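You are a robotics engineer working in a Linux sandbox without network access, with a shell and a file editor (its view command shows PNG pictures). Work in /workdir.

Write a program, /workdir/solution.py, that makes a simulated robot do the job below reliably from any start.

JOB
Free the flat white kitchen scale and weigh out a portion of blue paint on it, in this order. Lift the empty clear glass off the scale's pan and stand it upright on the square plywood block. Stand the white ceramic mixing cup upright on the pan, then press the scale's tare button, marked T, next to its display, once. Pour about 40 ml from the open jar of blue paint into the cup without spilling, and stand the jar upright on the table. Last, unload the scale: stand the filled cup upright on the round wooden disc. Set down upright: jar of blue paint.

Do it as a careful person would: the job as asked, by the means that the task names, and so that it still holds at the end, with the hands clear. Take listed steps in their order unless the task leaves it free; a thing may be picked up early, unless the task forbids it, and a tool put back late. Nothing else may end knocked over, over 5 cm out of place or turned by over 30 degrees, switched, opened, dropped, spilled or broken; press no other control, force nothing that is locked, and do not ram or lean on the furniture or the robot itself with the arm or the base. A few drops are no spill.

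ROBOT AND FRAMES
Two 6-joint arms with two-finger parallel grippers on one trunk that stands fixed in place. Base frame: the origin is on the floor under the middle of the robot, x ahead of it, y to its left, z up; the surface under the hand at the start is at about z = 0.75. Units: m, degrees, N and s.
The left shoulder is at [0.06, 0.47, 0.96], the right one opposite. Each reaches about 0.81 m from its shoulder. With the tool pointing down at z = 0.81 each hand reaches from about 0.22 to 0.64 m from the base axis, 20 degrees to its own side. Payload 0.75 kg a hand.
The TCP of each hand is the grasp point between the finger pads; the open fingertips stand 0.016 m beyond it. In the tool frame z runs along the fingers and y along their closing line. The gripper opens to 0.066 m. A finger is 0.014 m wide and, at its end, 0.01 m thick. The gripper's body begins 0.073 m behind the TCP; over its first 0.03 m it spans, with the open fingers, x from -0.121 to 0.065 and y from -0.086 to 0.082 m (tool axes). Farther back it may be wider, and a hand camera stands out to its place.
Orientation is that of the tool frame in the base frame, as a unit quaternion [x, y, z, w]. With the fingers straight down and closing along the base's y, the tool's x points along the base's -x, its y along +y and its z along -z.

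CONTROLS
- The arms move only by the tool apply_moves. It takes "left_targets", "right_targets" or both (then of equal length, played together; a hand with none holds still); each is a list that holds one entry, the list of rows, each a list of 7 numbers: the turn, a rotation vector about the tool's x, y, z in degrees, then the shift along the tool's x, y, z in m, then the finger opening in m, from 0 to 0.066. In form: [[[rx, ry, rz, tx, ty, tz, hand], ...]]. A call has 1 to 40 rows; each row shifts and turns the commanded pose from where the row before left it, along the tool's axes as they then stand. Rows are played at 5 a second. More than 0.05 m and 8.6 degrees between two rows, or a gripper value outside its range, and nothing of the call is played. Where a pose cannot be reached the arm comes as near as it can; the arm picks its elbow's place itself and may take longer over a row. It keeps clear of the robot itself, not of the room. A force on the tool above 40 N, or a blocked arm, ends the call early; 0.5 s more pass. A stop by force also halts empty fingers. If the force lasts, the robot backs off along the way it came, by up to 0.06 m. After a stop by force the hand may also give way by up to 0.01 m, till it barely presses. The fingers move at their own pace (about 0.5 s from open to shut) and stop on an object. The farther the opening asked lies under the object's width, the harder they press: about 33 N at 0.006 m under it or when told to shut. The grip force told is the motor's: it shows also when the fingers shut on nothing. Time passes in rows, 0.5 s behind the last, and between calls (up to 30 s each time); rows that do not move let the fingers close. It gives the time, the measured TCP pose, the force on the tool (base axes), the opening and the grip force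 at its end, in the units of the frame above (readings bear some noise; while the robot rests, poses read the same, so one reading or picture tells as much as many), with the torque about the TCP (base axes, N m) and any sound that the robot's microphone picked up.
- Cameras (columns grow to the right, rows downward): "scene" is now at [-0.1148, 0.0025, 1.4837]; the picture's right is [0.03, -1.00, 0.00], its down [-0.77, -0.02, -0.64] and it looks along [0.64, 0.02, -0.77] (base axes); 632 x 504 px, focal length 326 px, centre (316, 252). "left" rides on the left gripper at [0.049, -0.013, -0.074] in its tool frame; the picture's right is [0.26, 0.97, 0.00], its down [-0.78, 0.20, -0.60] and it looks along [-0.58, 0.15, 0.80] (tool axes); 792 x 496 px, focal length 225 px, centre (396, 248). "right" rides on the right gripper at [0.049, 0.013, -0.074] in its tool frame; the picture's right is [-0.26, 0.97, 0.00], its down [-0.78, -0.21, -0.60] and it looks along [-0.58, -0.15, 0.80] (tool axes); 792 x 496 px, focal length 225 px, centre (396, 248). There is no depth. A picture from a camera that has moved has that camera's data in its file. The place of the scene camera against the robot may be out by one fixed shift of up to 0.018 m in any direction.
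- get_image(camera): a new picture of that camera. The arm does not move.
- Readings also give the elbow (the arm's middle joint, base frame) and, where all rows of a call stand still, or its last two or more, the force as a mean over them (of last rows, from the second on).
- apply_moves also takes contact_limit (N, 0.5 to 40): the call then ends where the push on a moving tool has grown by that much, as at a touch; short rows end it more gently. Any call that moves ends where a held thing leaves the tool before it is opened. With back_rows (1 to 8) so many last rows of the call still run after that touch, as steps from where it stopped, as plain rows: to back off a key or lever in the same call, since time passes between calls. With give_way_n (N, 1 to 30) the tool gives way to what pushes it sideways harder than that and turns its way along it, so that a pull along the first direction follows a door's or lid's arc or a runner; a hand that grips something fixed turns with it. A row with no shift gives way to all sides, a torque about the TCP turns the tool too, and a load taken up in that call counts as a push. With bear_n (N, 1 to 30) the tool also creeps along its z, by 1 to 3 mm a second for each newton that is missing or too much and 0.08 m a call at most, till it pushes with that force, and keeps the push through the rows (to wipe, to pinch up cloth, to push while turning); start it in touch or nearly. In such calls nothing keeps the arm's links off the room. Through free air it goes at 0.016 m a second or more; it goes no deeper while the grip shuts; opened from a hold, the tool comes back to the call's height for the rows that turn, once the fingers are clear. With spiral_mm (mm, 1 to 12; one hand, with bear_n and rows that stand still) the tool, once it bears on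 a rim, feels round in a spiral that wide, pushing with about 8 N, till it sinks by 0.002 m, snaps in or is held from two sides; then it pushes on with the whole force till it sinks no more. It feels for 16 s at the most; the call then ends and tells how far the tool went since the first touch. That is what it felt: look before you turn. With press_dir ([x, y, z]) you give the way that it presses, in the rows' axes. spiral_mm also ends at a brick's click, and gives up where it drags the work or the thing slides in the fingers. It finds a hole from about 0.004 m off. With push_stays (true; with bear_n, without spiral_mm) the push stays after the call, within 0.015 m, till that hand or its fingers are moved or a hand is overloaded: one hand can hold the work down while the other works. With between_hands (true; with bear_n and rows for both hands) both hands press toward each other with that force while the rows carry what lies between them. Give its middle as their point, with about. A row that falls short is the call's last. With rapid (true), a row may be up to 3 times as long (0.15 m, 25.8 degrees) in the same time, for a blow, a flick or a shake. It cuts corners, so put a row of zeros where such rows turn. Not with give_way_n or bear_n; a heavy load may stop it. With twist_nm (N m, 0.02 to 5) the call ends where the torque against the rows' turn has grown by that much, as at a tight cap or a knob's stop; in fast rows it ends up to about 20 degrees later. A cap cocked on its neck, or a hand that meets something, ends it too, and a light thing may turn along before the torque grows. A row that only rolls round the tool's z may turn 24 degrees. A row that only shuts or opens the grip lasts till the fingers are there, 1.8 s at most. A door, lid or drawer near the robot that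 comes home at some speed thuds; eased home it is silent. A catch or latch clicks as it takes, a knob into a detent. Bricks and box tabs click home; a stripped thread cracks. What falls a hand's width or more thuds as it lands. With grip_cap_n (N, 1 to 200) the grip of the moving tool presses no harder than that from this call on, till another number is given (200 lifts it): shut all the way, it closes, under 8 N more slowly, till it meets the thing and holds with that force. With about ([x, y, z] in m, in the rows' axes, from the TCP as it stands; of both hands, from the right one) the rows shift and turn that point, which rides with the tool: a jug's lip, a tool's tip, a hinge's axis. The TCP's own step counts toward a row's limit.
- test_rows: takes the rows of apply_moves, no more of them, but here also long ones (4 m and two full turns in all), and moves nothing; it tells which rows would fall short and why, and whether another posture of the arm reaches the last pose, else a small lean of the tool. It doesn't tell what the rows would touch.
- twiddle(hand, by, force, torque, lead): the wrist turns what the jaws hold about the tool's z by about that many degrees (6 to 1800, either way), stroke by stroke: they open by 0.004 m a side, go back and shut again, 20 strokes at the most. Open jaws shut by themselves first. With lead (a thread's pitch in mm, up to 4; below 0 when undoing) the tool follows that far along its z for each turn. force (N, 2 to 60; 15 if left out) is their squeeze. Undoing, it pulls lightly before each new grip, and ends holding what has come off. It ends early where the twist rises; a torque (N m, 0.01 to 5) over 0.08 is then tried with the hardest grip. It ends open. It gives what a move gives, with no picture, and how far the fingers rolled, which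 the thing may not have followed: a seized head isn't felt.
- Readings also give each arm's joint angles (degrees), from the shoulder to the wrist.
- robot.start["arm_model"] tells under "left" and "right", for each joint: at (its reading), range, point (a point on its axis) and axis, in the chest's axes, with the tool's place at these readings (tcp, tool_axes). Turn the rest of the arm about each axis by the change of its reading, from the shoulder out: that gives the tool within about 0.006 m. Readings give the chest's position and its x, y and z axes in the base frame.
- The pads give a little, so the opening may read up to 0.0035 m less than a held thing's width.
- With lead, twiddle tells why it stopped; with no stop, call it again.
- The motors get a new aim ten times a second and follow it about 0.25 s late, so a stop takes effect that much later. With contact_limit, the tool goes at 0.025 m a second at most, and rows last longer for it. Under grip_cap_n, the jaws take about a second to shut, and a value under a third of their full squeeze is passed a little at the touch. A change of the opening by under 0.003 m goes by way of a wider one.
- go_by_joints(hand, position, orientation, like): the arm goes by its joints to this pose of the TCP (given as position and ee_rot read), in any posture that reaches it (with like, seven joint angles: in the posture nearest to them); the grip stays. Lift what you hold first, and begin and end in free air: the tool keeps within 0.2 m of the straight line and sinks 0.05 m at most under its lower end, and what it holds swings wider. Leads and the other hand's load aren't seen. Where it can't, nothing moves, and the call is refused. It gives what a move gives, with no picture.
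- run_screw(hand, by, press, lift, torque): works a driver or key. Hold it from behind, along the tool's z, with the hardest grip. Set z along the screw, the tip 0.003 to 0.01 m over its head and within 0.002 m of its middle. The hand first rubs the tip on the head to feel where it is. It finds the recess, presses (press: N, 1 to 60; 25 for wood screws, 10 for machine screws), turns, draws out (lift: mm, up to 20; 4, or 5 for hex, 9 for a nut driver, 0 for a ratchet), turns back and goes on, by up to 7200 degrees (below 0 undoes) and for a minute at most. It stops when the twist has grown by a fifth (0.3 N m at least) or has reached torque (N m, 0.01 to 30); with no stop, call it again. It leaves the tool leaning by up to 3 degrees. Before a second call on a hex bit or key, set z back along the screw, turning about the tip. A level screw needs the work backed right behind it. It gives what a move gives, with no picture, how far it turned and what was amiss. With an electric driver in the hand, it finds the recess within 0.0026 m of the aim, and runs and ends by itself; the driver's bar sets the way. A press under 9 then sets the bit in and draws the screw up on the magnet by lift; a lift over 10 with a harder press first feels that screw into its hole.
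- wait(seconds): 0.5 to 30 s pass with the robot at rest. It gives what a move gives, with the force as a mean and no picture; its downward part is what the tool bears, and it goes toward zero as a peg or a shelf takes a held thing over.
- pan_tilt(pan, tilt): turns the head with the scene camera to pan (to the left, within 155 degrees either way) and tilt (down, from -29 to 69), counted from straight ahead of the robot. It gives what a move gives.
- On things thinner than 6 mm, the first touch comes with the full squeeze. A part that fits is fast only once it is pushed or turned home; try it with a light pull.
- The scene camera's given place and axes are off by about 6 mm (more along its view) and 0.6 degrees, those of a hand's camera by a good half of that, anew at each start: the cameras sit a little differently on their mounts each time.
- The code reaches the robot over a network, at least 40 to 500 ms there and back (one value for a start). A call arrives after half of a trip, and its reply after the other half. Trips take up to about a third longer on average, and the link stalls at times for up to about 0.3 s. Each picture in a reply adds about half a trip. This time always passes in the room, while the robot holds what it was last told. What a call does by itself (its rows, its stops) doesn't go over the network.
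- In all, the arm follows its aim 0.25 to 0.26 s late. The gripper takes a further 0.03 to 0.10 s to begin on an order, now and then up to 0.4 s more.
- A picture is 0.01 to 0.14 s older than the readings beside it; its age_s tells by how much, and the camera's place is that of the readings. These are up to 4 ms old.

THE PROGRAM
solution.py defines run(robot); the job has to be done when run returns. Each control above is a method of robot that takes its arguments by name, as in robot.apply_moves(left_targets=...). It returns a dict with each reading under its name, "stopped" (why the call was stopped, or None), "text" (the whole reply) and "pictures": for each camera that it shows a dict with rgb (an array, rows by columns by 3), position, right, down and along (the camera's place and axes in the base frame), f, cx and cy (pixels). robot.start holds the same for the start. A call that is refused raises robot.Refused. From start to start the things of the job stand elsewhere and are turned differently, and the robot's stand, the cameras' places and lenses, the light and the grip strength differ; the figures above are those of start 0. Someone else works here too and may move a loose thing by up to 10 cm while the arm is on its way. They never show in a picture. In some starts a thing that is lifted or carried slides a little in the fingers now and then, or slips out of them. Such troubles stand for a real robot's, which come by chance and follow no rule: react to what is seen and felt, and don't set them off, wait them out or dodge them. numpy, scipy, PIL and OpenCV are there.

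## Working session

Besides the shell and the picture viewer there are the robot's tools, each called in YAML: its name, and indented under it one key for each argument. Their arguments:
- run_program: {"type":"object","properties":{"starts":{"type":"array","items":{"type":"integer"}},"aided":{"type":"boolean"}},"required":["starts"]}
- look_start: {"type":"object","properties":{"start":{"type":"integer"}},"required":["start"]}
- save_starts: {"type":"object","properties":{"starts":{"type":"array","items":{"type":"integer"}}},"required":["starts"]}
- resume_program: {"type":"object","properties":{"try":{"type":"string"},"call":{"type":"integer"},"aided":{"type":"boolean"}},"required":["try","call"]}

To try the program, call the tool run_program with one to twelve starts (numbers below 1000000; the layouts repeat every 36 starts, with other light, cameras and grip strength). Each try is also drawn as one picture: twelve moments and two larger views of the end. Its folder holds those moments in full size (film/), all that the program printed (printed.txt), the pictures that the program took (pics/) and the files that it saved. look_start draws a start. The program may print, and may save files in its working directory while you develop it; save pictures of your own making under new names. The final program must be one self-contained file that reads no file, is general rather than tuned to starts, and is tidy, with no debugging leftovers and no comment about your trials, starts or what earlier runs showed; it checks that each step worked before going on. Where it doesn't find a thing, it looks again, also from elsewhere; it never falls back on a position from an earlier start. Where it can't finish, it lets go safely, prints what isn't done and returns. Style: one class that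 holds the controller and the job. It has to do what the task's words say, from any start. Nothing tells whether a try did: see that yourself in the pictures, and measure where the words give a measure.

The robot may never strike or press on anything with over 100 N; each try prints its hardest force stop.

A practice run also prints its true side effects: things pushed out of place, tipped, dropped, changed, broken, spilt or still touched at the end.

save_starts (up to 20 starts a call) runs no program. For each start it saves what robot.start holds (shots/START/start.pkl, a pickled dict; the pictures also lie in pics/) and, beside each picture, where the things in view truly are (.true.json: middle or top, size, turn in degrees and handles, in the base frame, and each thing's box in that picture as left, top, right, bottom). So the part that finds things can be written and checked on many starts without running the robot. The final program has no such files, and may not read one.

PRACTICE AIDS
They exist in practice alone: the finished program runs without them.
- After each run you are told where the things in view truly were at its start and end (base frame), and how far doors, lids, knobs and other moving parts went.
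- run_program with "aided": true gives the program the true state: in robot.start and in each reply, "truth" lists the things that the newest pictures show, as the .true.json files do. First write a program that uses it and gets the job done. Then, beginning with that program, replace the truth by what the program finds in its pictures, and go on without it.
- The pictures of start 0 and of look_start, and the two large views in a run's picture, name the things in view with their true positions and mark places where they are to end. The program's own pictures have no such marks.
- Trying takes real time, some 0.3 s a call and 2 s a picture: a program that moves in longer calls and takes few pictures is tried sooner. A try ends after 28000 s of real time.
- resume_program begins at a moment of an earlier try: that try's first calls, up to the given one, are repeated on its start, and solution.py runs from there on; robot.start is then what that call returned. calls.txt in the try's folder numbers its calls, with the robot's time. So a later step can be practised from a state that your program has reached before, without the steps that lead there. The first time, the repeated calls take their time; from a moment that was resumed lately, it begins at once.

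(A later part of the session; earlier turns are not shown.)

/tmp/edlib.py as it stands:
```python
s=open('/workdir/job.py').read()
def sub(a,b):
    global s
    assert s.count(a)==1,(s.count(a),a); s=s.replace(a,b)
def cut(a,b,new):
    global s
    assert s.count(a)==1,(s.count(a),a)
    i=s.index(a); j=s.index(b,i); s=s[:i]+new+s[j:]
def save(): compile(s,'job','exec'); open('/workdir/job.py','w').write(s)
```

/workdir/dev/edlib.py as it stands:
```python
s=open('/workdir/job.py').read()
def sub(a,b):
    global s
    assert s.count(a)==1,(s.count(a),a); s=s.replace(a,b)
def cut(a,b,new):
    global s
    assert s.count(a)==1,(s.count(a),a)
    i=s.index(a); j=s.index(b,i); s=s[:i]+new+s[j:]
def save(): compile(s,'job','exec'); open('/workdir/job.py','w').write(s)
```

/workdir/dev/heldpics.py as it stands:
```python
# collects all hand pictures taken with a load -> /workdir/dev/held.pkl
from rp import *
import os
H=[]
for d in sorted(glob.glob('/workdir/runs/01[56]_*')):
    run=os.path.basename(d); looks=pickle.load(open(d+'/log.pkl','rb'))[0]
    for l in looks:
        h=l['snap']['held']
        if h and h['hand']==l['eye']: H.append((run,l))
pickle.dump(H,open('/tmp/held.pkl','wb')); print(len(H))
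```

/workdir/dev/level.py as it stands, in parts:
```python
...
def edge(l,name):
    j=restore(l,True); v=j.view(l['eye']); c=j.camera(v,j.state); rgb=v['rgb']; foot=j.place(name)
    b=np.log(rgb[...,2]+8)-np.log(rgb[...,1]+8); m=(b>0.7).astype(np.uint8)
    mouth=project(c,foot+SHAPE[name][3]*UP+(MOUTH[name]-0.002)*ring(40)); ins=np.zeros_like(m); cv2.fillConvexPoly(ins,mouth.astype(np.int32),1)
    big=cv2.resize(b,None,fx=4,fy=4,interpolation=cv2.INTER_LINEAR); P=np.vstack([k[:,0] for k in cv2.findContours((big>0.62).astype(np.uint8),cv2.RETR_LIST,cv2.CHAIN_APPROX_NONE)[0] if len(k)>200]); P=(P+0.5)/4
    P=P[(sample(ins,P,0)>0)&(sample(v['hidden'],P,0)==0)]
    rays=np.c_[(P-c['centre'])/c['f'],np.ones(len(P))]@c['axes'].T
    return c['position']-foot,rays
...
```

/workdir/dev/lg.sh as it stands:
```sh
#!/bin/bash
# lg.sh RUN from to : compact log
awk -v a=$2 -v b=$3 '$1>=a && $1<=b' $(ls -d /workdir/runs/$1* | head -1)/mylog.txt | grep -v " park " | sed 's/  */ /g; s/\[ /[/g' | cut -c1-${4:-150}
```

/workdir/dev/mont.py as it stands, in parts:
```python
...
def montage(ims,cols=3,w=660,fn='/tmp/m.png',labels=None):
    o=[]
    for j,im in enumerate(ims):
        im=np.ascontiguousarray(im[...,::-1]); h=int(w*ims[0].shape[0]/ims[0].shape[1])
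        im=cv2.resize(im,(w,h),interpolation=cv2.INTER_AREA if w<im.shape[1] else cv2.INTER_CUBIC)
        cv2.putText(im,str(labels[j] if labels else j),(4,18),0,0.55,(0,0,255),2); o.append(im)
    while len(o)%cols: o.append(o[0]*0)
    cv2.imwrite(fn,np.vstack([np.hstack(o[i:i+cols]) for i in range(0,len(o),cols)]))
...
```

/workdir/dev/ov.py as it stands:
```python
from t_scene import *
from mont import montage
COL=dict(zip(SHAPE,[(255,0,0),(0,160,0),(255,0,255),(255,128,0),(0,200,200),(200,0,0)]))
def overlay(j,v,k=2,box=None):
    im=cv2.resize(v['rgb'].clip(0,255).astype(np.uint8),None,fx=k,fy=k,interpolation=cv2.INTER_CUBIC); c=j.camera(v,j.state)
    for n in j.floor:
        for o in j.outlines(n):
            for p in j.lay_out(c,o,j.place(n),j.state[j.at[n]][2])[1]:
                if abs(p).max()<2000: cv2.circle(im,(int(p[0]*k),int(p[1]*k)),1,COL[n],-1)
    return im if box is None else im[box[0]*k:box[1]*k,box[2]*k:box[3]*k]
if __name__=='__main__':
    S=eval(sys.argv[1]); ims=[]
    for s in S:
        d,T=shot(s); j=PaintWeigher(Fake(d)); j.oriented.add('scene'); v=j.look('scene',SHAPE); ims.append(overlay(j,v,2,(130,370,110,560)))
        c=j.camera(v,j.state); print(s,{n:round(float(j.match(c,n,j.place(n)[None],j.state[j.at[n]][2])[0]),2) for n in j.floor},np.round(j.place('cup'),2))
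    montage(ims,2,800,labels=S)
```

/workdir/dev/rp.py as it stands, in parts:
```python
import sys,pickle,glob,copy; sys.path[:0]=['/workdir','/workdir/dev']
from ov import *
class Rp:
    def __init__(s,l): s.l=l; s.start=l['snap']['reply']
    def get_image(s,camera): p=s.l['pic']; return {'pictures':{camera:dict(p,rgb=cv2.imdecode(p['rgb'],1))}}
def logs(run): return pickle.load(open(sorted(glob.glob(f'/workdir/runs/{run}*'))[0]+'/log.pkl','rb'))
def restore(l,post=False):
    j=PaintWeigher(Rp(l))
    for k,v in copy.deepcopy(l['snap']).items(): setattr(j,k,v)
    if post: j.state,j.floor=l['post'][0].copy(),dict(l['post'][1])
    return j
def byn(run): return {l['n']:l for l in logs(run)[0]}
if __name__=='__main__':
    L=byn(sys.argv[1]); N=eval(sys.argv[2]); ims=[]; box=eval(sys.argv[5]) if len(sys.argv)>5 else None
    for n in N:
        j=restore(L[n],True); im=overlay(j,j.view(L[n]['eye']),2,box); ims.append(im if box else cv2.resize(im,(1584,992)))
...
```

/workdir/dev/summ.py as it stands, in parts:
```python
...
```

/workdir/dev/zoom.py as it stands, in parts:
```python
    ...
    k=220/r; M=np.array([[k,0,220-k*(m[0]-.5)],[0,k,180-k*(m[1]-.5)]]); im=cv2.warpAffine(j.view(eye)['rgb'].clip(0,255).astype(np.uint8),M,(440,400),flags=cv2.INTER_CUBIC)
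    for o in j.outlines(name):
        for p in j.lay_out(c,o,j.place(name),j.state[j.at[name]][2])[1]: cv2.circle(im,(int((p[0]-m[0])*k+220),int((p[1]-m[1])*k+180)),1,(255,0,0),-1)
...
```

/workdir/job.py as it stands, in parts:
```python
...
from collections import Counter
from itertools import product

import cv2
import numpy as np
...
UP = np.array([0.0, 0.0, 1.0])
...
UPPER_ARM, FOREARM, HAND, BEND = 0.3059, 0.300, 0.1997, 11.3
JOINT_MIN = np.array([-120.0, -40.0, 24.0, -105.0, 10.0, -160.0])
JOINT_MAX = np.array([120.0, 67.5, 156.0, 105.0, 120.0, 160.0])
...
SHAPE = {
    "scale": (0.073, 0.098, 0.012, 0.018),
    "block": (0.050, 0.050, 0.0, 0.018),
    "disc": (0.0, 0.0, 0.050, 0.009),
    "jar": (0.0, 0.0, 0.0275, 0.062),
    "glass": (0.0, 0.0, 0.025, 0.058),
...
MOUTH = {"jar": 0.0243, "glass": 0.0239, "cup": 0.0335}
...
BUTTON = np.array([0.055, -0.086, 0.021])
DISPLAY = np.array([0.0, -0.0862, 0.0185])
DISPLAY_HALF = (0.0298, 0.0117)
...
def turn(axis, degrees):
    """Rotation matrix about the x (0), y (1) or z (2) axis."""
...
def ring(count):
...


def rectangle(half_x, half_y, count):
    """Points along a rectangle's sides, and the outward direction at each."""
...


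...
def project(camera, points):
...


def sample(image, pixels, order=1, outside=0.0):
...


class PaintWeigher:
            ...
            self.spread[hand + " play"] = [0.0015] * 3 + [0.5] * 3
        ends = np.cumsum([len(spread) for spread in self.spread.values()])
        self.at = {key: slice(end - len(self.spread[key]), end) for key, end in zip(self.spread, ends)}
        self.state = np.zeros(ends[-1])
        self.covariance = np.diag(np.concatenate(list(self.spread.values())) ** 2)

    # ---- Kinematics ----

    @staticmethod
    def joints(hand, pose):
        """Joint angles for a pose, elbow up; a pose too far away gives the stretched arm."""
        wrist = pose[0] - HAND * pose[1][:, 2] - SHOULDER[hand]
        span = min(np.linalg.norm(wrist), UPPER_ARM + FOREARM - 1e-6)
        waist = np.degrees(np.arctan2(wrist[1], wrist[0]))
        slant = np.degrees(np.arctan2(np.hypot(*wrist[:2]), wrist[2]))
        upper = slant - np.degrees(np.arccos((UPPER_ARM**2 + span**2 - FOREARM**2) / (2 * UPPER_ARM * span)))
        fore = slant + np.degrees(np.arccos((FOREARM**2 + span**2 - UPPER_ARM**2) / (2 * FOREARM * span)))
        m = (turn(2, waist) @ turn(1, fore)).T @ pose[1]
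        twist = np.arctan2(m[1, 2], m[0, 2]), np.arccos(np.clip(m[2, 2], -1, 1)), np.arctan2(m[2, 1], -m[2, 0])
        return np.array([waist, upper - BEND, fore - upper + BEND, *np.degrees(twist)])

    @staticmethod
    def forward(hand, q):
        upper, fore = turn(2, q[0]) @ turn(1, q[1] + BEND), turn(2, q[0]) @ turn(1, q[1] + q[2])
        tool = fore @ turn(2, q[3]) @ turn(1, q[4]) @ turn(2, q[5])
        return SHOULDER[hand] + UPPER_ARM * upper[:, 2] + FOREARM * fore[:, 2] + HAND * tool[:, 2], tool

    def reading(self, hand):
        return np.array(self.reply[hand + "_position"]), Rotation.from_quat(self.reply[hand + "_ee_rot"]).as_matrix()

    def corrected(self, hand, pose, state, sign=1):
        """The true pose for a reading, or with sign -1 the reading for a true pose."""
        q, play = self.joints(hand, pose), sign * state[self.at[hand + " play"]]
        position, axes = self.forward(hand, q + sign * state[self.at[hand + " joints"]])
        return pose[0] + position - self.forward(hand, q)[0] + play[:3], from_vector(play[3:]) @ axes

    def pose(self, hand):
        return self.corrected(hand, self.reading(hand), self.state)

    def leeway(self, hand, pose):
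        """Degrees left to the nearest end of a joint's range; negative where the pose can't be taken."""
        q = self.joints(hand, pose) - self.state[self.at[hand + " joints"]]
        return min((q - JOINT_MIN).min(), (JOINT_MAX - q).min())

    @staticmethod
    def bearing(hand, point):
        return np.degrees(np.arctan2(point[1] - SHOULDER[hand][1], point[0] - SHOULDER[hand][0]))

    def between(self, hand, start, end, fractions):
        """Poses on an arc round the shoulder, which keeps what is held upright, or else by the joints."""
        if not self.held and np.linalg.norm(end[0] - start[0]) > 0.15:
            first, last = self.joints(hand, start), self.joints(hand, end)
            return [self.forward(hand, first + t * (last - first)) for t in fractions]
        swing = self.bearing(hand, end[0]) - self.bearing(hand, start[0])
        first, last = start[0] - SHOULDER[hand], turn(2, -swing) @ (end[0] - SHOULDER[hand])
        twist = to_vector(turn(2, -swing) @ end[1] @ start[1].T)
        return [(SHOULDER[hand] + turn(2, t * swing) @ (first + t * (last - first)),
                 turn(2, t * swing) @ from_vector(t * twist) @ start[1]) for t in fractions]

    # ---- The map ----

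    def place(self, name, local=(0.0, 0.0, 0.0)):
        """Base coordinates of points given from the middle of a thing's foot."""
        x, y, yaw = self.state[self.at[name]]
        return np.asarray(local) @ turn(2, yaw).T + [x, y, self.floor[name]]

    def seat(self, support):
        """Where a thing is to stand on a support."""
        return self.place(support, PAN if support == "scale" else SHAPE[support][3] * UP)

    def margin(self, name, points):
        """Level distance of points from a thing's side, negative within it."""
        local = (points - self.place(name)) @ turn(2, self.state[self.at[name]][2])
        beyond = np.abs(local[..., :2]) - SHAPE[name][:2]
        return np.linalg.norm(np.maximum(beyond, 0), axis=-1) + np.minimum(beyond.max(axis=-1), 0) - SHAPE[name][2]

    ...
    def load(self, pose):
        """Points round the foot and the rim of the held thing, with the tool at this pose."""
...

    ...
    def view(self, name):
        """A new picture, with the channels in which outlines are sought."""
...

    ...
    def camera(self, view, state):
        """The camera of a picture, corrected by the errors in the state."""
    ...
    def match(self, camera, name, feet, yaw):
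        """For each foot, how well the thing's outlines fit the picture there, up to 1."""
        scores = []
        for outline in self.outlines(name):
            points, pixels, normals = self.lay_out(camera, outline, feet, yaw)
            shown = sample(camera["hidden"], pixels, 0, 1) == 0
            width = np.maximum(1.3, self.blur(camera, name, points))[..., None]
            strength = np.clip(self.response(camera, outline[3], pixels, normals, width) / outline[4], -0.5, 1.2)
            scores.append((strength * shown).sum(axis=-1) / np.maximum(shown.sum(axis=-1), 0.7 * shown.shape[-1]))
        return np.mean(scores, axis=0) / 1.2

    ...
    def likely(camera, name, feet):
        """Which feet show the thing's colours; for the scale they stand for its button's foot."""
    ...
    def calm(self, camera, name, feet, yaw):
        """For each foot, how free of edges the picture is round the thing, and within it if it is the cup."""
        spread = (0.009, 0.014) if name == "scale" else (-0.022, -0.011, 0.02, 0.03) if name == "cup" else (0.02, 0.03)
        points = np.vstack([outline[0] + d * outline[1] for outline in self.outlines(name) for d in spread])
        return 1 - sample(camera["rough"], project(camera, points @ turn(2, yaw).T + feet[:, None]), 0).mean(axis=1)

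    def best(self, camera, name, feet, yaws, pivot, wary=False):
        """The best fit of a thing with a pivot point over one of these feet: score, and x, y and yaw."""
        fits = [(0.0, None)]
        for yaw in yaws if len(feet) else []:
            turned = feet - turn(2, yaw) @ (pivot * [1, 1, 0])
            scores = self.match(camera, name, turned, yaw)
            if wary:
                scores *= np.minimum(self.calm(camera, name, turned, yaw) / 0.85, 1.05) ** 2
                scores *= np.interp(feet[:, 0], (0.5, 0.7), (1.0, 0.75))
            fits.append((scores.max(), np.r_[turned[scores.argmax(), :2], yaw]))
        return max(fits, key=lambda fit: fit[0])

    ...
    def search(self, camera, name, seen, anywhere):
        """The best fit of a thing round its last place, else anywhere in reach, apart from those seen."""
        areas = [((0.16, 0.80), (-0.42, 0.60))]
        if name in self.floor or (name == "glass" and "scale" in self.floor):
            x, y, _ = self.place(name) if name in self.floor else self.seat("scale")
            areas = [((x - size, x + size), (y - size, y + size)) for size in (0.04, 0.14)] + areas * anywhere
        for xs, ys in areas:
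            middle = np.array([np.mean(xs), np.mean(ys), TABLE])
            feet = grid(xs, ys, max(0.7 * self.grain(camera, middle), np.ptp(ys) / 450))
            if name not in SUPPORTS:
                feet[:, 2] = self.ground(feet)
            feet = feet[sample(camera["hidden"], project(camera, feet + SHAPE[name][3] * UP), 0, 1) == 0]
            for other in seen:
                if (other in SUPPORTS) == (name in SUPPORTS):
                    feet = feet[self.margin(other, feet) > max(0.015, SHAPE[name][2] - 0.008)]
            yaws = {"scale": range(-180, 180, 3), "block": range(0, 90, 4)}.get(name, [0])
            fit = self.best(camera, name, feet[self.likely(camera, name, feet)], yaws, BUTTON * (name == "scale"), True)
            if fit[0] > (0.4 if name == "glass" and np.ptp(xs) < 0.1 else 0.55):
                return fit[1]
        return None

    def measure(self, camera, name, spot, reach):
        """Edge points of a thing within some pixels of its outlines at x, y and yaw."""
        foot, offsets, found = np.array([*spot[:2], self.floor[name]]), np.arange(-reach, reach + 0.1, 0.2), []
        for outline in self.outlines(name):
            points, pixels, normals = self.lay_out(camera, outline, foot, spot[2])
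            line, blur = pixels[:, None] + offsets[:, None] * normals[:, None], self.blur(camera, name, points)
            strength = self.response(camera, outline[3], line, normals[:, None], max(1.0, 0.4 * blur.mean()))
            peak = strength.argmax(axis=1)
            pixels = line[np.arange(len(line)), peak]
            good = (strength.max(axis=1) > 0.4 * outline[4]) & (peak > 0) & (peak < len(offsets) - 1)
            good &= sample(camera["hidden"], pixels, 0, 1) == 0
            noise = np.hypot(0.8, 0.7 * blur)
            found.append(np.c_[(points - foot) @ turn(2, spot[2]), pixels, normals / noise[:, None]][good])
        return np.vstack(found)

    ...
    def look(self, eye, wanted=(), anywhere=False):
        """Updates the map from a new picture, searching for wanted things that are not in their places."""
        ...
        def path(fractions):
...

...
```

```bash
cd /workdir/dev; ls -la /tmp/held.pkl || OMP_NUM_THREADS=1 python heldpics.py; cat > hv.py <<'E'
from rp import *
H=pickle.load(open('/tmp/held.pkl','rb')); print(len(H))
for i,(run,l) in enumerate(H):
    h=l['snap']['held']; print(i,run[9:],l['n'],h['name'],h['grip'][0][0],h['grip'][1:],end=' | ')
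ims=[];lab=[]
for i in eval(sys.argv[1]):
    run,l=H[i]; j=restore(l); v=j.view(l['eye']); c=j.camera(v,j.state); im=v['rgb'].clip(0,255).astype(np.uint8).copy(); h=j.held; pose=j.pose(h['hand']); n=h['name']
    for s,col in ((0,(255,0,0)),(-.02,(0,200,0))):
        P=((MOUTH[n]*ring(48)+(SHAPE[n][3]+s)*UP)@h['axes'].T+h['foot'])@pose[1].T+pose[0]
        for p in project(c,P):
            if abs(p).max()<2000: cv2.circle(im,(int(p[0]),int(p[1])),2,col,-1)
    ims.append(im); lab.append(f"{run[9:]}:{l['n']} {h['grip']}")
if ims: montage(ims,3,560,labels=lab)
E
OMP_NUM_THREADS=1 python hv.py "[]"
```

```text
-rw-r--r-- 1 agent agent 44360817 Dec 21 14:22 /tmp/held.pkl
87
0 1 23 glass l (38, 1) | 1 1 46 cup l (0, 1) | 2 1 87 jar l (45, 1) | 3 1 150 cup l (10, 1) | 4 10 24 glass r (45, 1) | 5 10 51 cup l (0, -1) | 6 10 94 jar l (45, 1) | 7 10 157 cup l (0, 1) | 8 17 23 glass l (20, 1) | 9 17 47 cup l (0, 1) | 10 17 116 jar l (45, 1) | 11 17 181 cup l (10, 1) | 12 2 23 glass l (30, 1) | 13 2 47 cup l (0, 1) | 14 2 88 jar l (45, 1) | 15 2 150 cup l (20, 1) | 16 26 23 glass l (20, 1) | 17 26 48 cup l (0, -1) | 18 26 89 jar l (45, 1) | 19 26 152 cup l (10, -1) | 20 3 32 glass r (45, 1) | 21 3 59 cup l (0, 1) | 22 3 100 jar l (45, 1) | 23 3 163 cup l (20, 1) | 24 5 23 glass l (45, 1) | 25 5 52 cup l (0, 1) | 26 5 94 jar l (45, 1) | 27 6 47 glass r (0, 1) | 28 6 73 cup l (0, 1) | 29 6 116 jar l (45, 1) | 30 6 178 cup l (10, -1) | 31 7 23 glass l (30, 1) | 32 7 47 cup l (0, 1) | 33 7 91 jar l (38, 1) | 34 7 153 cup l (10, 1) | 35 9 23 glass l (45, 1) | 36 9 25 glass l (45, 1) | 37 9 51 cup l (0, 1) | 38 9 95 jar l (30, 1) | 39 9 162 cup l (10, -1) | 40 116 24 glass r (38, 1) | 41 116 45 cup l (0, 1) | 42 116 47 cup l (0, 1) | 43 116 92 cup l (10, 1) | 44 116 107 cup l (10, 1) |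 45 116 149 cup l (10, -1) | 46 119 36 glass l (20, 1) | 47 119 60 cup l (0, 1) | 48 119 103 jar l (45, 1) | 49 119 165 cup l (0, -1) | 50 120 71 glass r (0, 1) | 51 121 55 glass r (0, 1) | 52 121 79 cup l (0, 1) | 53 121 124 jar l (38, 1) | 54 121 185 cup l (0, -1) | 55 122 24 glass l (45, 1) | 56 122 63 cup l (0, 1) | 57 122 103 jar l (30, 1) | 58 122 166 cup l (10, -1) | 59 123 23 glass l (45, 1) | 60 123 49 cup l (0, 1) | 61 123 118 jar l (45, 1) | 62 123 181 cup l (10, -1) | 63 124 24 glass r (38, 1) | 64 124 50 cup l (0, 1) | 65 124 92 jar l (38, 1) | 66 124 154 cup l (10, 1) | 67 126 28 glass r (45, 1) | 68 126 54 cup l (0, -1) | 69 126 97 jar l (45, 1) | 70 126 162 cup l (10, -1) | 71 127 23 glass l (30, 1) | 72 127 47 cup l (0, 1) | 73 127 120 jar l (38, 1) | 74 127 180 cup l (20, 1) | 75 128 55 glass r (0, 1) | 76 128 82 cup l (0, 1) | 77 128 123 jar l (38, 1) | 78 128 187 cup l (0, -1) | 79 130 24 glass r (45, 1) | 80 130 51 cup l (0, 1) | 81 130 93 jar l (45, 1) | 82 130 155 cup l (10, -1) | 83 5 23 glass l (45, 1) | 84 5 47 cup l (0, 1) | 85 5 87 jar l (45, 1) | 86 5 149 cup l (20, -1) | 
```

```bash
cd /workdir/dev; OMP_NUM_THREADS=1 python hv.py "[0,27,40,1,74,78,2,38,73]" >/dev/null
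```

```text
(no output)
```

View /tmp/m.png

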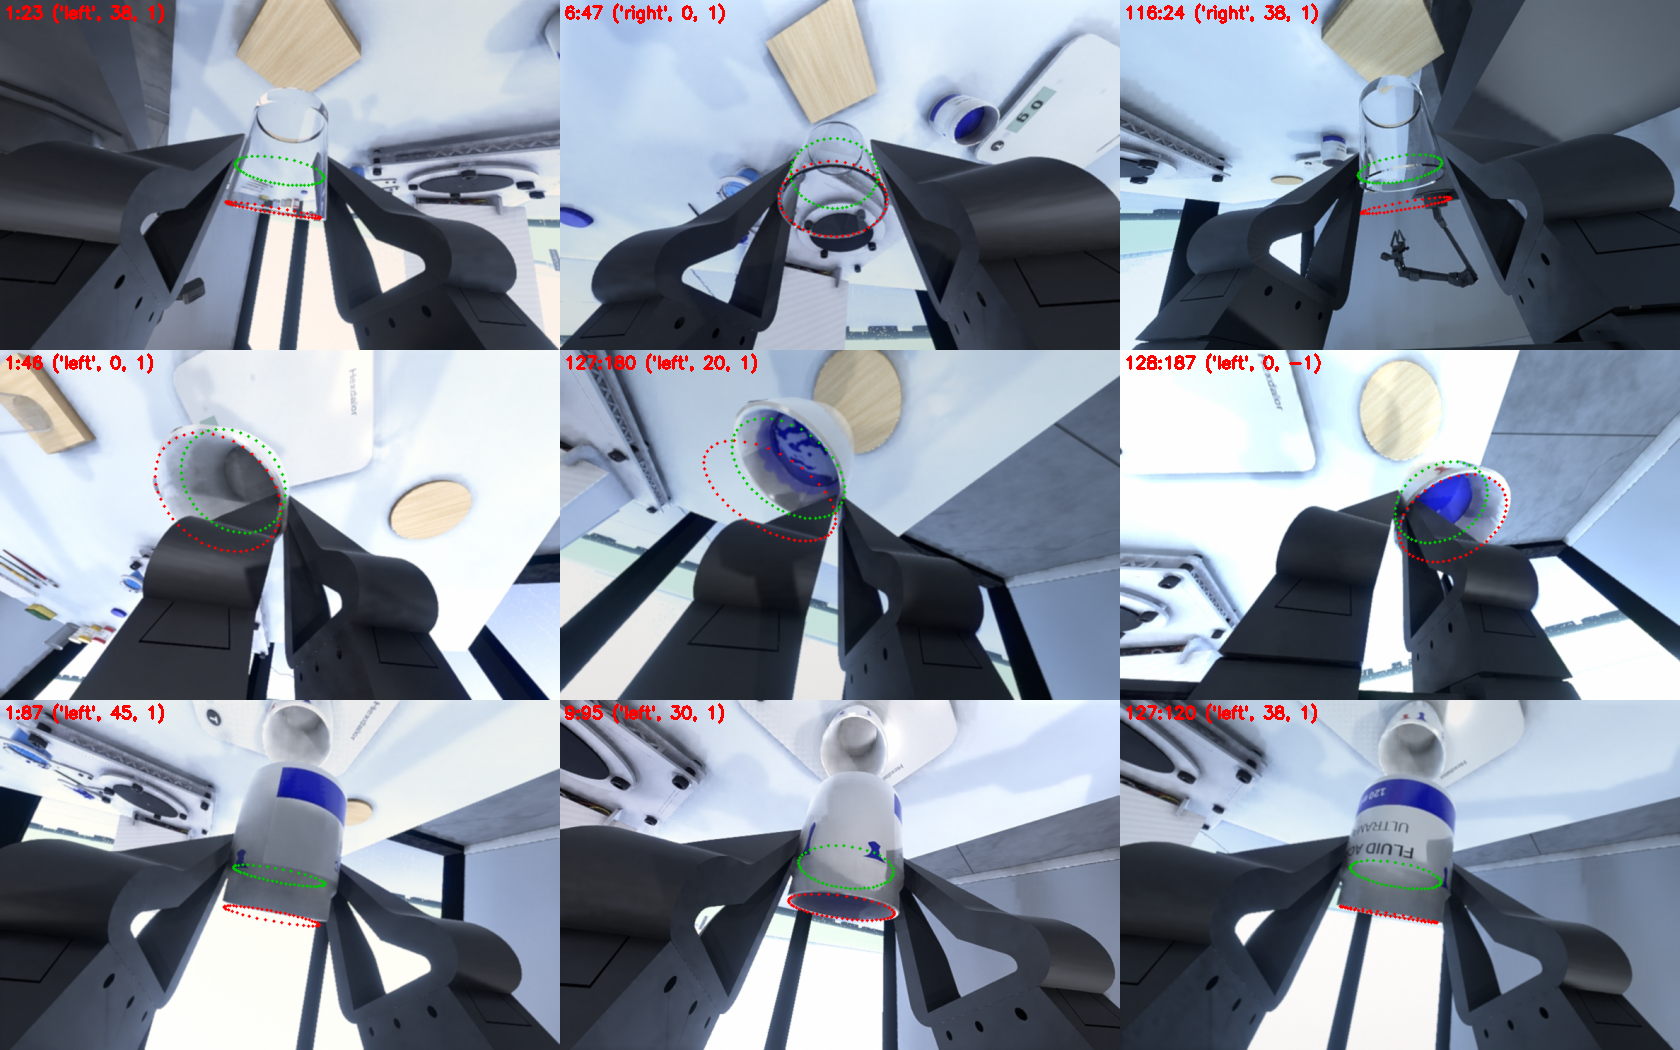

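```bash
cd /workdir/dev; ./lg.sh 016_start116 17 34 170; echo; ./lg.sh 016_start127 174 190 170; python summ.py 016
```

```text
 17 61 mv r 2 [447.7 99.5 845.8] lag [-2.1 0.6 2. ] F [-14.4 -20.7 3.1] w 65.9 
 18 63 mv r 3 [455.4 105.1 826. ] lag [-1.8 -1. 1.3] F [-15.6 -21.1 3.2] w 65.9 
 19 64 mv r 3 [457.2 107.8 803.9] lag [0.1 -0.8 2.8] F [-14.9 -22. 3.9] w 65.9 
 20 67 mv r 2 [457.4 108.6 803.9] lag [0.3 -0. 2.8] F [-13.7 -18.1 3.2] w 47.2 
 21 69 mv r 7 [456.7 107.2 831. ] lag [-0.9 -5.3 -32.5] F [4.9 2.8 -9.6] w 47.2 glass off [-6.4 6.7 -0.1] tilt 1 
 22 72 mv r 11 [430.6 74. 927.4] lag [2. -0.1 -22.9] F [15. 23.1 -3. ] w 47.9 glass off [-4.8 7.6 -17.9] tilt 1 
 22 72 put [265.1 -283.5 768. ] 102.27952424683073 block
 23 79 mv r 29 [277.4 -319.8 936.9] lag [3.1 1.2 -1. ] F [11.9 3.2 -5.1] w 47.6 glass off [-5.2 7.8 -14.8] tilt 2 
 24 79 look right block[1.1 1.7]e[4.2 -5.8] jar[0.2 0.7]e[7.8 -4.9] q [0.7 0.2 -0.1 -3.6 -1. 1.8]
 24 79 feel_down right 2.0 0.008
 25 83 mv r 11 [272. -275.6 845.9] lag [3.7 3.1 5.1] F [1.3 -1.7 4.9] w 47.6 glass off [-5.4 8.6 -14.1] tilt 2 
 26 85 mv r 3 [272.1 -276.6 828.5] lag [4. 3.5 5. ] F [2.6 -1.2 5.5] w 47.6 glass off [-5. 9.3 -14.1] tilt 1 
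 27 86 mv r 3 [272.7 -275.9 824.2] lag [4.6 4.2 5.7] F [2. -0.5 9.3] w 47.6 glass off [-5.4 8.4 -13.8] tilt 2 
 28 88 mv r 3 [273.4 -274.5 823.3] lag [5.9 6.3 9.8] F [-2.8 -1.9 21.8] w 47.7 glass off [-5.9 7.9 -13.9] tilt 0 
 28 88 release
 29 90 mv r 2 [272. -275.9 818. ] lag [4.5 4.9 4.5] F [2.9 1.3 6. ] w 65.6 
 30 92 mv r 7 [272.3 -289. 866.6] lag [-3. 2.1 -4.4] F [-1.8 2.5 -11.3] w 65.6 
 31 94 mv r 7 [276. -322. 932.7] lag [-2.3 1.1 -3.8] F [-0.2 2.8 -10.4] w 65.6 
 32 94 look right block[-0. 0.2]e[4.2 -5.6] glass[-1.1 1.9]e[5.1 -6.7] q [0.8 0.2 -0.2 -3.7 -0.9 1.9]
 32 94 pick cup ('left', 0, 1) -16.808631758784564
 33 102 mv r 28 [298.7 -490.2 1020.9] lag [0.1 2.6 -6.8] F [2.1 1.3 -9.1] w 65.6 
 34 106 mv l 12 [428.3 376. 906.4] lag [-3.3 -0.1 1.5] F [-11.6 3.9 0.9] w 35.9 

174 348 mv l 3 [472.6 140.1 832. ] lag [-0.7 2.1 1.6] F [-12.3 9.7 2.8] w 36.1 
175 350 mv l 3 [474.6 136.2 814.3] lag [-0.3 2.1 2.6] F [-13.3 9.3 3.7] w 36.1 
176 351 TRUE cup moved [4. -5. 1.] tilt 2
176 351 mv l 2 [475.2 133.5 815.1] lag [0.3 -0.6 3.4] F [-7.2 5.6 5.2] w 5.1 
177 353 mv l 7 [474.7 139.8 854.3] lag [-4.3 1.9 -17.9] F [-3.7 1.8 -8.6] w 2.3 cup off [-1.1 7.4 -24.2] tilt 8 
178 356 mv l 8 [464. 133.5 927.5] lag [0.3 2.8 -21.1] F [-0.3 -0.2 -10.6] w 2.1 cup off [-1. 7.4 -24.3] tilt 8 
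178 356 put [674.9 257.4 759. ] 4.926126438802584 disc
179 360 mv l 18 [665.9 281.2 917.4] lag [-1.6 -3.4 -3.5] F [-29.3 9.5 -5.6] w 2.2 cup off [-3.2 8.2 -24.8] tilt 8 
180 360 look left disc[-0.9 0.2]e[7. -7.5] q [0.6 -0.1 -0.1 -3.1 -0.8 -0.4]
180 360 feel_down left 2.0 0.008
181 363 mv l 8 [668. 292.8 843.5] lag [-0. -3.6 2.4] F [5.1 -1.7 3.7] w 2.1 cup off [-3.8 7.7 -25. ] tilt 8 
182 365 TRUE disc moved [1. -5. 0.] tilt 0
182 365 mv l 3 [668.3 296.1 825.1] lag [0.2 -2.3 3.8] F [-11.6 3.6 5.1] w 2.2 cup off [-3.3 4.2 -20.4] tilt 0 
183 366 mv l 3 [669.8 295.8 824.7] lag [1.7 -2.6 8.4] F [-5.5 2.1 7.3] w 2.2 cup off [-4. 4.4 -20. ] tilt 0 
184 367 TRUE disc moved [2. 0. 0.] tilt 0
184 367 mv l 3 [671.4 295.5 824.6] lag [3.3 -2.9 13.3] F [-3.1 1.8 11.3] w 2.2 cup off [-3.8 3.7 -19. ] tilt 1 
185 369 mv l 3 [672.9 295.8 823.9] lag [4.8 -2.6 17.6] F [-5.2 1.9 12.4] w 2.2 cup off [-4.5 3.3 -18.4] tilt 2 
185 369 release
186 370 TRUE cup moved [3. -12. 0.] tilt 3
186 370 TRUE disc moved [3. -12. 0.] tilt 0
186 370 mv l 2 [670.3 296.7 811.9] lag [2.2 -1.7 5.6] F [4.9 -1.6 5.6] w 36.4 
187 372 TRUE cup moved [1. 1. -1.] tilt 0
187 372 TRUE disc moved [0. 2. 0.] tilt 0
187 372 mv l 8 [664.2 298.4 860.5] lag [-1.5 -1.4 -24. ] F [22.2 -6. -4.7] w 36.3 
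188 374 mv l 6 [662.4 281.1 925.7] lag [-0.8 0.2 -27.4] F [-1.1 1.1 -8.1] w 36.3 
189 374 look left cup[2.1 -14.4]e[3.1 -6.9] q [0.6 -0.1 -0.1 -3.1 -0.7 -0.4]
189 374 check
189 374 find glass cup jar block disc
190 380 mv l 21 [291.4 557.5 1026.1] lag [2.2 -0.7 -1.9] F [11.9 2.4 3.7] w 36.3 
5 g20 z-1..3 xy5 j4 t0-4|c44 z-5..-1 xy5 j3 t3-1|j84 z-2..2 xy6 j2 t0-0|c146 z-4..-0 xy2 j3 t3-5
116 g21 z-18..-0 xy11 j18 t1-0|#59recover|c42 z-12..-2 xy10 j6 t3-0|#102recover|#118recover|c89 z-7..-1 xy7 j5 t4-7|#161recover|c146 z-6..0 xy8 j4 t3-8|!171cup[7, 14, -3]t0
119 !17glass[-25, -81, 0]t0|g33 z-4..-1 xy5 j2 t1-0|!56cup[-1, 11, 0]t1|c57 z-2..-1 xy6 j1 t4-2|j100 z-1..4 xy9 j2 t1-0|c162 z0..1 xy6 j1 t4-3
120 #31recover|g30 z-0..1 xy6 j8 t1-1|!53glass[-47, -86, 0]t0|g68 z2..4 xy5 j2 t1-1|#113recover|#145recover|#170recover|#188recover
121 g20 z-1..1 xy4 j1 t0-0|!38glass[42, -81, 0]t0|g52 z-2..-1 xy3 j1 t0-0|c76 z-1..0 xy2 j1 t3-2|!90cup[-9, 1, -1]t0|j121 z-3..3 xy5 j2 t1-0|c182 z-4..-2 xy2 j2 t4-3
122 g21 z-2..2 xy8 j4 t1-0|!39cup[45, 39, 0]t0|!40cup[17, 15, 0]t0|#45recover|c60 z-6..-2 xy7 j2 t3-2|!71cup[-12, -11, -1]t0|j100 z-2..2 xy8 j1 t0-1|c163 z-1..1 xy8 j2 t5-3
123 g20 z-2..1 xy6 j4 t1-0|!45cup[5, 7, 0]t0|c46 z-2..-1 xy4 j2 t4-3|j89 z1..2 xy7 j1 t1-0|j115 z-0..3 xy2 j2 t1-0|c178 z1..3 xy4 j2 t3-3
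124 g21 z-4..-0 xy6 j4 t2-0|!46cup[-3, 10, 0]t0|c47 z-5..-2 xy4 j3 t2-2|j89 z-1..2 xy4 j2 t1-0|c151 z-4..-2 xy7 j2 t3-3
126 g25 z-1..1 xy4 j1 t1-0|c51 z-3..0 xy4 j4 t4-3|j94 z-0..3 xy4 j2 t1-1|c159 z-5..-3 xy7 j4 t3-3
127 g20 z-2..-0 xy11 j3 t1-0|c44 z-2..-0 xy9 j2 t3-3|j92 z-2..-1 xy8 j2 t1-1|j117 z-1..4 xy7 j2 t1-1|c177 z-25..-18 xy9 j5 t8-2|!186cup[3, -12, 0]t3|!186disc[3, -12, 0]t0
128 !14glass[48, 30, 0]t0|g28 z-2..1 xy3 j2 t1-0|g52 z2..4 xy6 j2 t1-0|c79 z-3..-1 xy2 j2 t4-3|j120 z-3..4 xy5 j3 t1-1|c184 z1..3 xy4 j1 t4-3
130 g21 z-1..2 xy4 j3 t1-1|!47cup[-3, 9, 0]t1|c48 z-4..-1 xy3 j2 t4-3|j90 z-2..3 xy4 j2 t0-0|c152 z-2..-0 xy7 j4 t4-3
```

```bash
cd /workdir; cp job.py solution_fallback.py; python - <<'E'
exec(open('/workdir/dev/edlib.py').read())
sub("from itertools import product\n","from itertools import product\nfrom types import SimpleNamespace\n")
sub("[-120.0, -40.0, 24.0,","[-120.0, -40.0, 29.0,")
cut("    @staticmethod\n    def outlines(name):","    @staticmethod\n    def likely(",'''    @staticmethod
    def outlines(name, eye):
        """A thing's outlines as a camera sees them.

        Each has points, outward directions, the height of the side below them, a channel, the contrast
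        that counts as clear (negative where the inside is the brighter) and the width of its edge.
        """
        half_x, half_y, radius, height = SHAPE[name]

        def outline(points, outward, channel, contrast, side=0.0, width=0.001):
            return SimpleNamespace(points=points, outward=outward, channel=channel, contrast=contrast,
                                   side=side, width=width)

        if name == "scale":
            sides, outward = rectangle(*DISPLAY_HALF, 8)
            return [outline(sides + DISPLAY, outward, "red", 0.10),
                    outline(0.008 * ring(12) + BUTTON, ring(12), "red", 0.25, side=0.003)]
        if name == "block":
            sides, outward = rectangle(half_x, half_y, 8)
            return [outline(sides + height * UP, outward, "wood", 0.12, side=height)]
        if name == "disc":
            return [outline(radius * ring(32) + height * UP, ring(32), "wood", 0.10, side=height)]
        mouth = MOUTH[name] * ring(32) + height * UP
        if name == "cup":
            rim = outline(radius * ring(32) + (height - 0.0015) * UP, ring(32), "red", -0.03)
            return [outline(mouth, ring(32), "shade", 0.10, width=0.003)] + [rim] * (eye != "scene")
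        return [outline(mouth, ring(32), *(("red", 0.20) if name == "jar" else ("line", 0.10)))]

    @staticmethod
    def lay_out(camera, outline, feet, yaw):
        """An outline's silhouette for each foot: its points, their pixels, the outward normals and edge widths."""
        points, outward = outline.points @ turn(2, yaw).T + feet[..., None, :], outline.outward @ turn(2, yaw).T
        points[..., 2] -= outline.side * (((camera["position"] - points) * outward).sum(axis=-1) > 0)
        pixels = project(camera, points)
        tangent = project(camera, points + 1e-3 * np.cross(UP, outward)) - pixels
        normals = tangent[..., ::-1] * [-1, 1] / (np.linalg.norm(tangent, axis=-1, keepdims=True) + 1e-9)
        widths = outline.width * camera["f"] / np.linalg.norm(points - camera["position"], axis=-1)
        return points, pixels, normals, widths

    @staticmethod
    def response(view, channel, pixels, normals, width=1.0):
        """How much darker the inside of an edge is than its outside, or a line than both its sides."""
        image = view[channel]
        if channel == "line":
            sides = [sample(image, pixels + side * (width + 1.5) * normals) for side in (-1, 1)]
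            return np.minimum(*sides) - sample(image, pixels)
        return sample(image, pixels + width * normals) - sample(image, pixels - width * normals)

    def match(self, camera, name, feet, yaw, share):
        """For each foot, how well the thing's outlines fit the picture, up to 1 where a share of them shows."""
        scores = []
        for outline in self.outlines(name, camera["name"]):
            _, pixels, normals, widths = self.lay_out(camera, outline, feet, yaw)
            shown = sample(camera["hidden"], pixels, 0, 1) == 0
            strength = self.response(camera, outline.channel, pixels, normals, np.maximum(1.3, widths)[..., None])
            total = (np.clip(strength / outline.contrast, -0.5, 1.2) * shown).sum(axis=-1)
            scores.append(total / np.maximum(shown.sum(axis=-1), share * shown.shape[-1]))
        return np.mean(scores, axis=0) / 1.2

''')
sub("""        points = np.vstack([outline[0] + d * outline[1] for outline in self.outlines(name) for d in spread])
""","""        points = np.vstack([outline.points + distance * outline.outward
                            for outline in self.outlines(name, "scene") for distance in spread])
""")
sub("scores = self.match(camera, name, turned, yaw)","scores = self.match(camera, name, turned, yaw, 0.9 if wary else 0.7)")
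sub("""            areas = [((x - size, x + size), (y - size, y + size)) for size in (0.04, 0.14)] + areas * anywhere
""","""            areas = [((x - size, x + size), (y - size, y + size)) for size in (0.04, 0.14)] + areas
""")
sub("        for xs, ys in areas:\n","        for xs, ys in areas if anywhere else areas[:1]:\n")
cut("        for outline in self.outlines(name):\n            points, pixels, normals = self.lay_out(camera, outline, foot","        return np.vstack(found)",'''        for outline in self.outlines(name, camera["name"]):
            points, pixels, normals, widths = self.lay_out(camera, outline, foot, spot[2])
            line = pixels[:, None] + offsets[:, None] * normals[:, None]
            strength = self.response(camera, outline.channel, line, normals[:, None], max(1.0, 0.4 * widths.mean()))
            peak = (strength / outline.contrast).argmax(axis=1)
            pixels = line[np.arange(len(line)), peak]
            good = ((strength / outline.contrast).max(axis=1) > 0.4) & (peak > 0) & (peak < len(offsets) - 1)
            good &= sample(camera["hidden"], pixels, 0, 1) == 0
            noise = np.hypot(0.8, 0.7 * widths)
            found.append(np.c_[(points - foot) @ turn(2, spot[2]), pixels, normals / noise[:, None]][good])
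''')
save()
E
cd dev; sed -i "s/j.outlines(n):/j.outlines(n,v['name']):/" ov.py; sed -i "s/j.outlines(name):/j.outlines(name,eye):/" zoom.py
cat > relook.py <<'E'
# relook.py RUNGLOB [filter]: replays logged looks with the present job.py; prints those whose outcome differs
from rp import *
import os
from multiprocessing import Pool
def one(d):
    run=os.path.basename(d); out=[]
    for l in pickle.load(open(d+'/log.pkl','rb'))[0]:
        if not l['wanted'] or (len(sys.argv)>2 and not eval(sys.argv[2])): continue
        j=restore(l); v=j.look(l['eye'],l['wanted'],l['anywhere']); o=restore(l,True)
        for n in l['wanted']:
            a,b=n in l['seen'],n in v['seen']; T=l['T'].get(n)
            e=lambda x:np.round((x.place(n)-T[0])[:2]*1000).astype(int).tolist() if T else '?'
            if a!=b or (a and np.linalg.norm(j.place(n)-o.place(n))>0.004): out.append(f"{l['n']}{l['eye'][0]} {n} {e(o) if a else None}->{e(j) if b else None}")
    return run[:3]+' '+run[9:]+' '+' | '.join(out)
if __name__=='__main__':
    with Pool(os.cpu_count()) as p:
        for r in p.imap(one,sorted(glob.glob(f'/workdir/runs/{sys.argv[1]}*'))): print(r,flush=True)
E
nproc; time OMP_NUM_THREADS=1 timeout 570 python relook.py "01[56]"
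```

```text
2
015 1 
015 10 
015 17 
015 2 
015 26 
015 3 16r glass None->[4, 2]
015 5 39l cup [39, -1]->None | 42l cup [26, 2]->[4, -1]
015 6 
015 7 
015 9 
016 116 45l scale [-84, -143]->None
016 119 52l cup [4, 12]->[7, 1]
016 120 8l cup [362, -346]->None | 20s glass [3, -5]->None | 55s glass [6, -10]->None | 149r cup [406, -451]->None | 163r cup [421, -465]->None | 165r cup [414, -453]->None | 175r cup [413, -453]->None | 177r cup [413, -453]->None | 180r cup [400, -464]->None | 193r cup [400, -484]->None
016 121 40s glass [-4, -4]->None
016 122 38l cup [-4, -7]->[-5, 3] | 40l cup [-48, -53]->None | 51l cup [-27, -12]->None | 53l cup [-18, -6]->[-3, 3] | 74l cup [15, 0]->[-1, 1]
016 123 41l cup [9, 13]->[1, 4] | 61l cup [17, 6]->[2, 5]
016 124 42l cup [-4, 18]->[-1, 5]
016 126 
016 127 
016 128 72l cup [-17, 5]->[-1, 2] | 95l cup [-14, 6]->[2, 2]
016 130 43l cup [-4, 13]->[-1, 2]
016 5 
real	6m35.491s
user	11m30.384s
sys	0m54.479s
```

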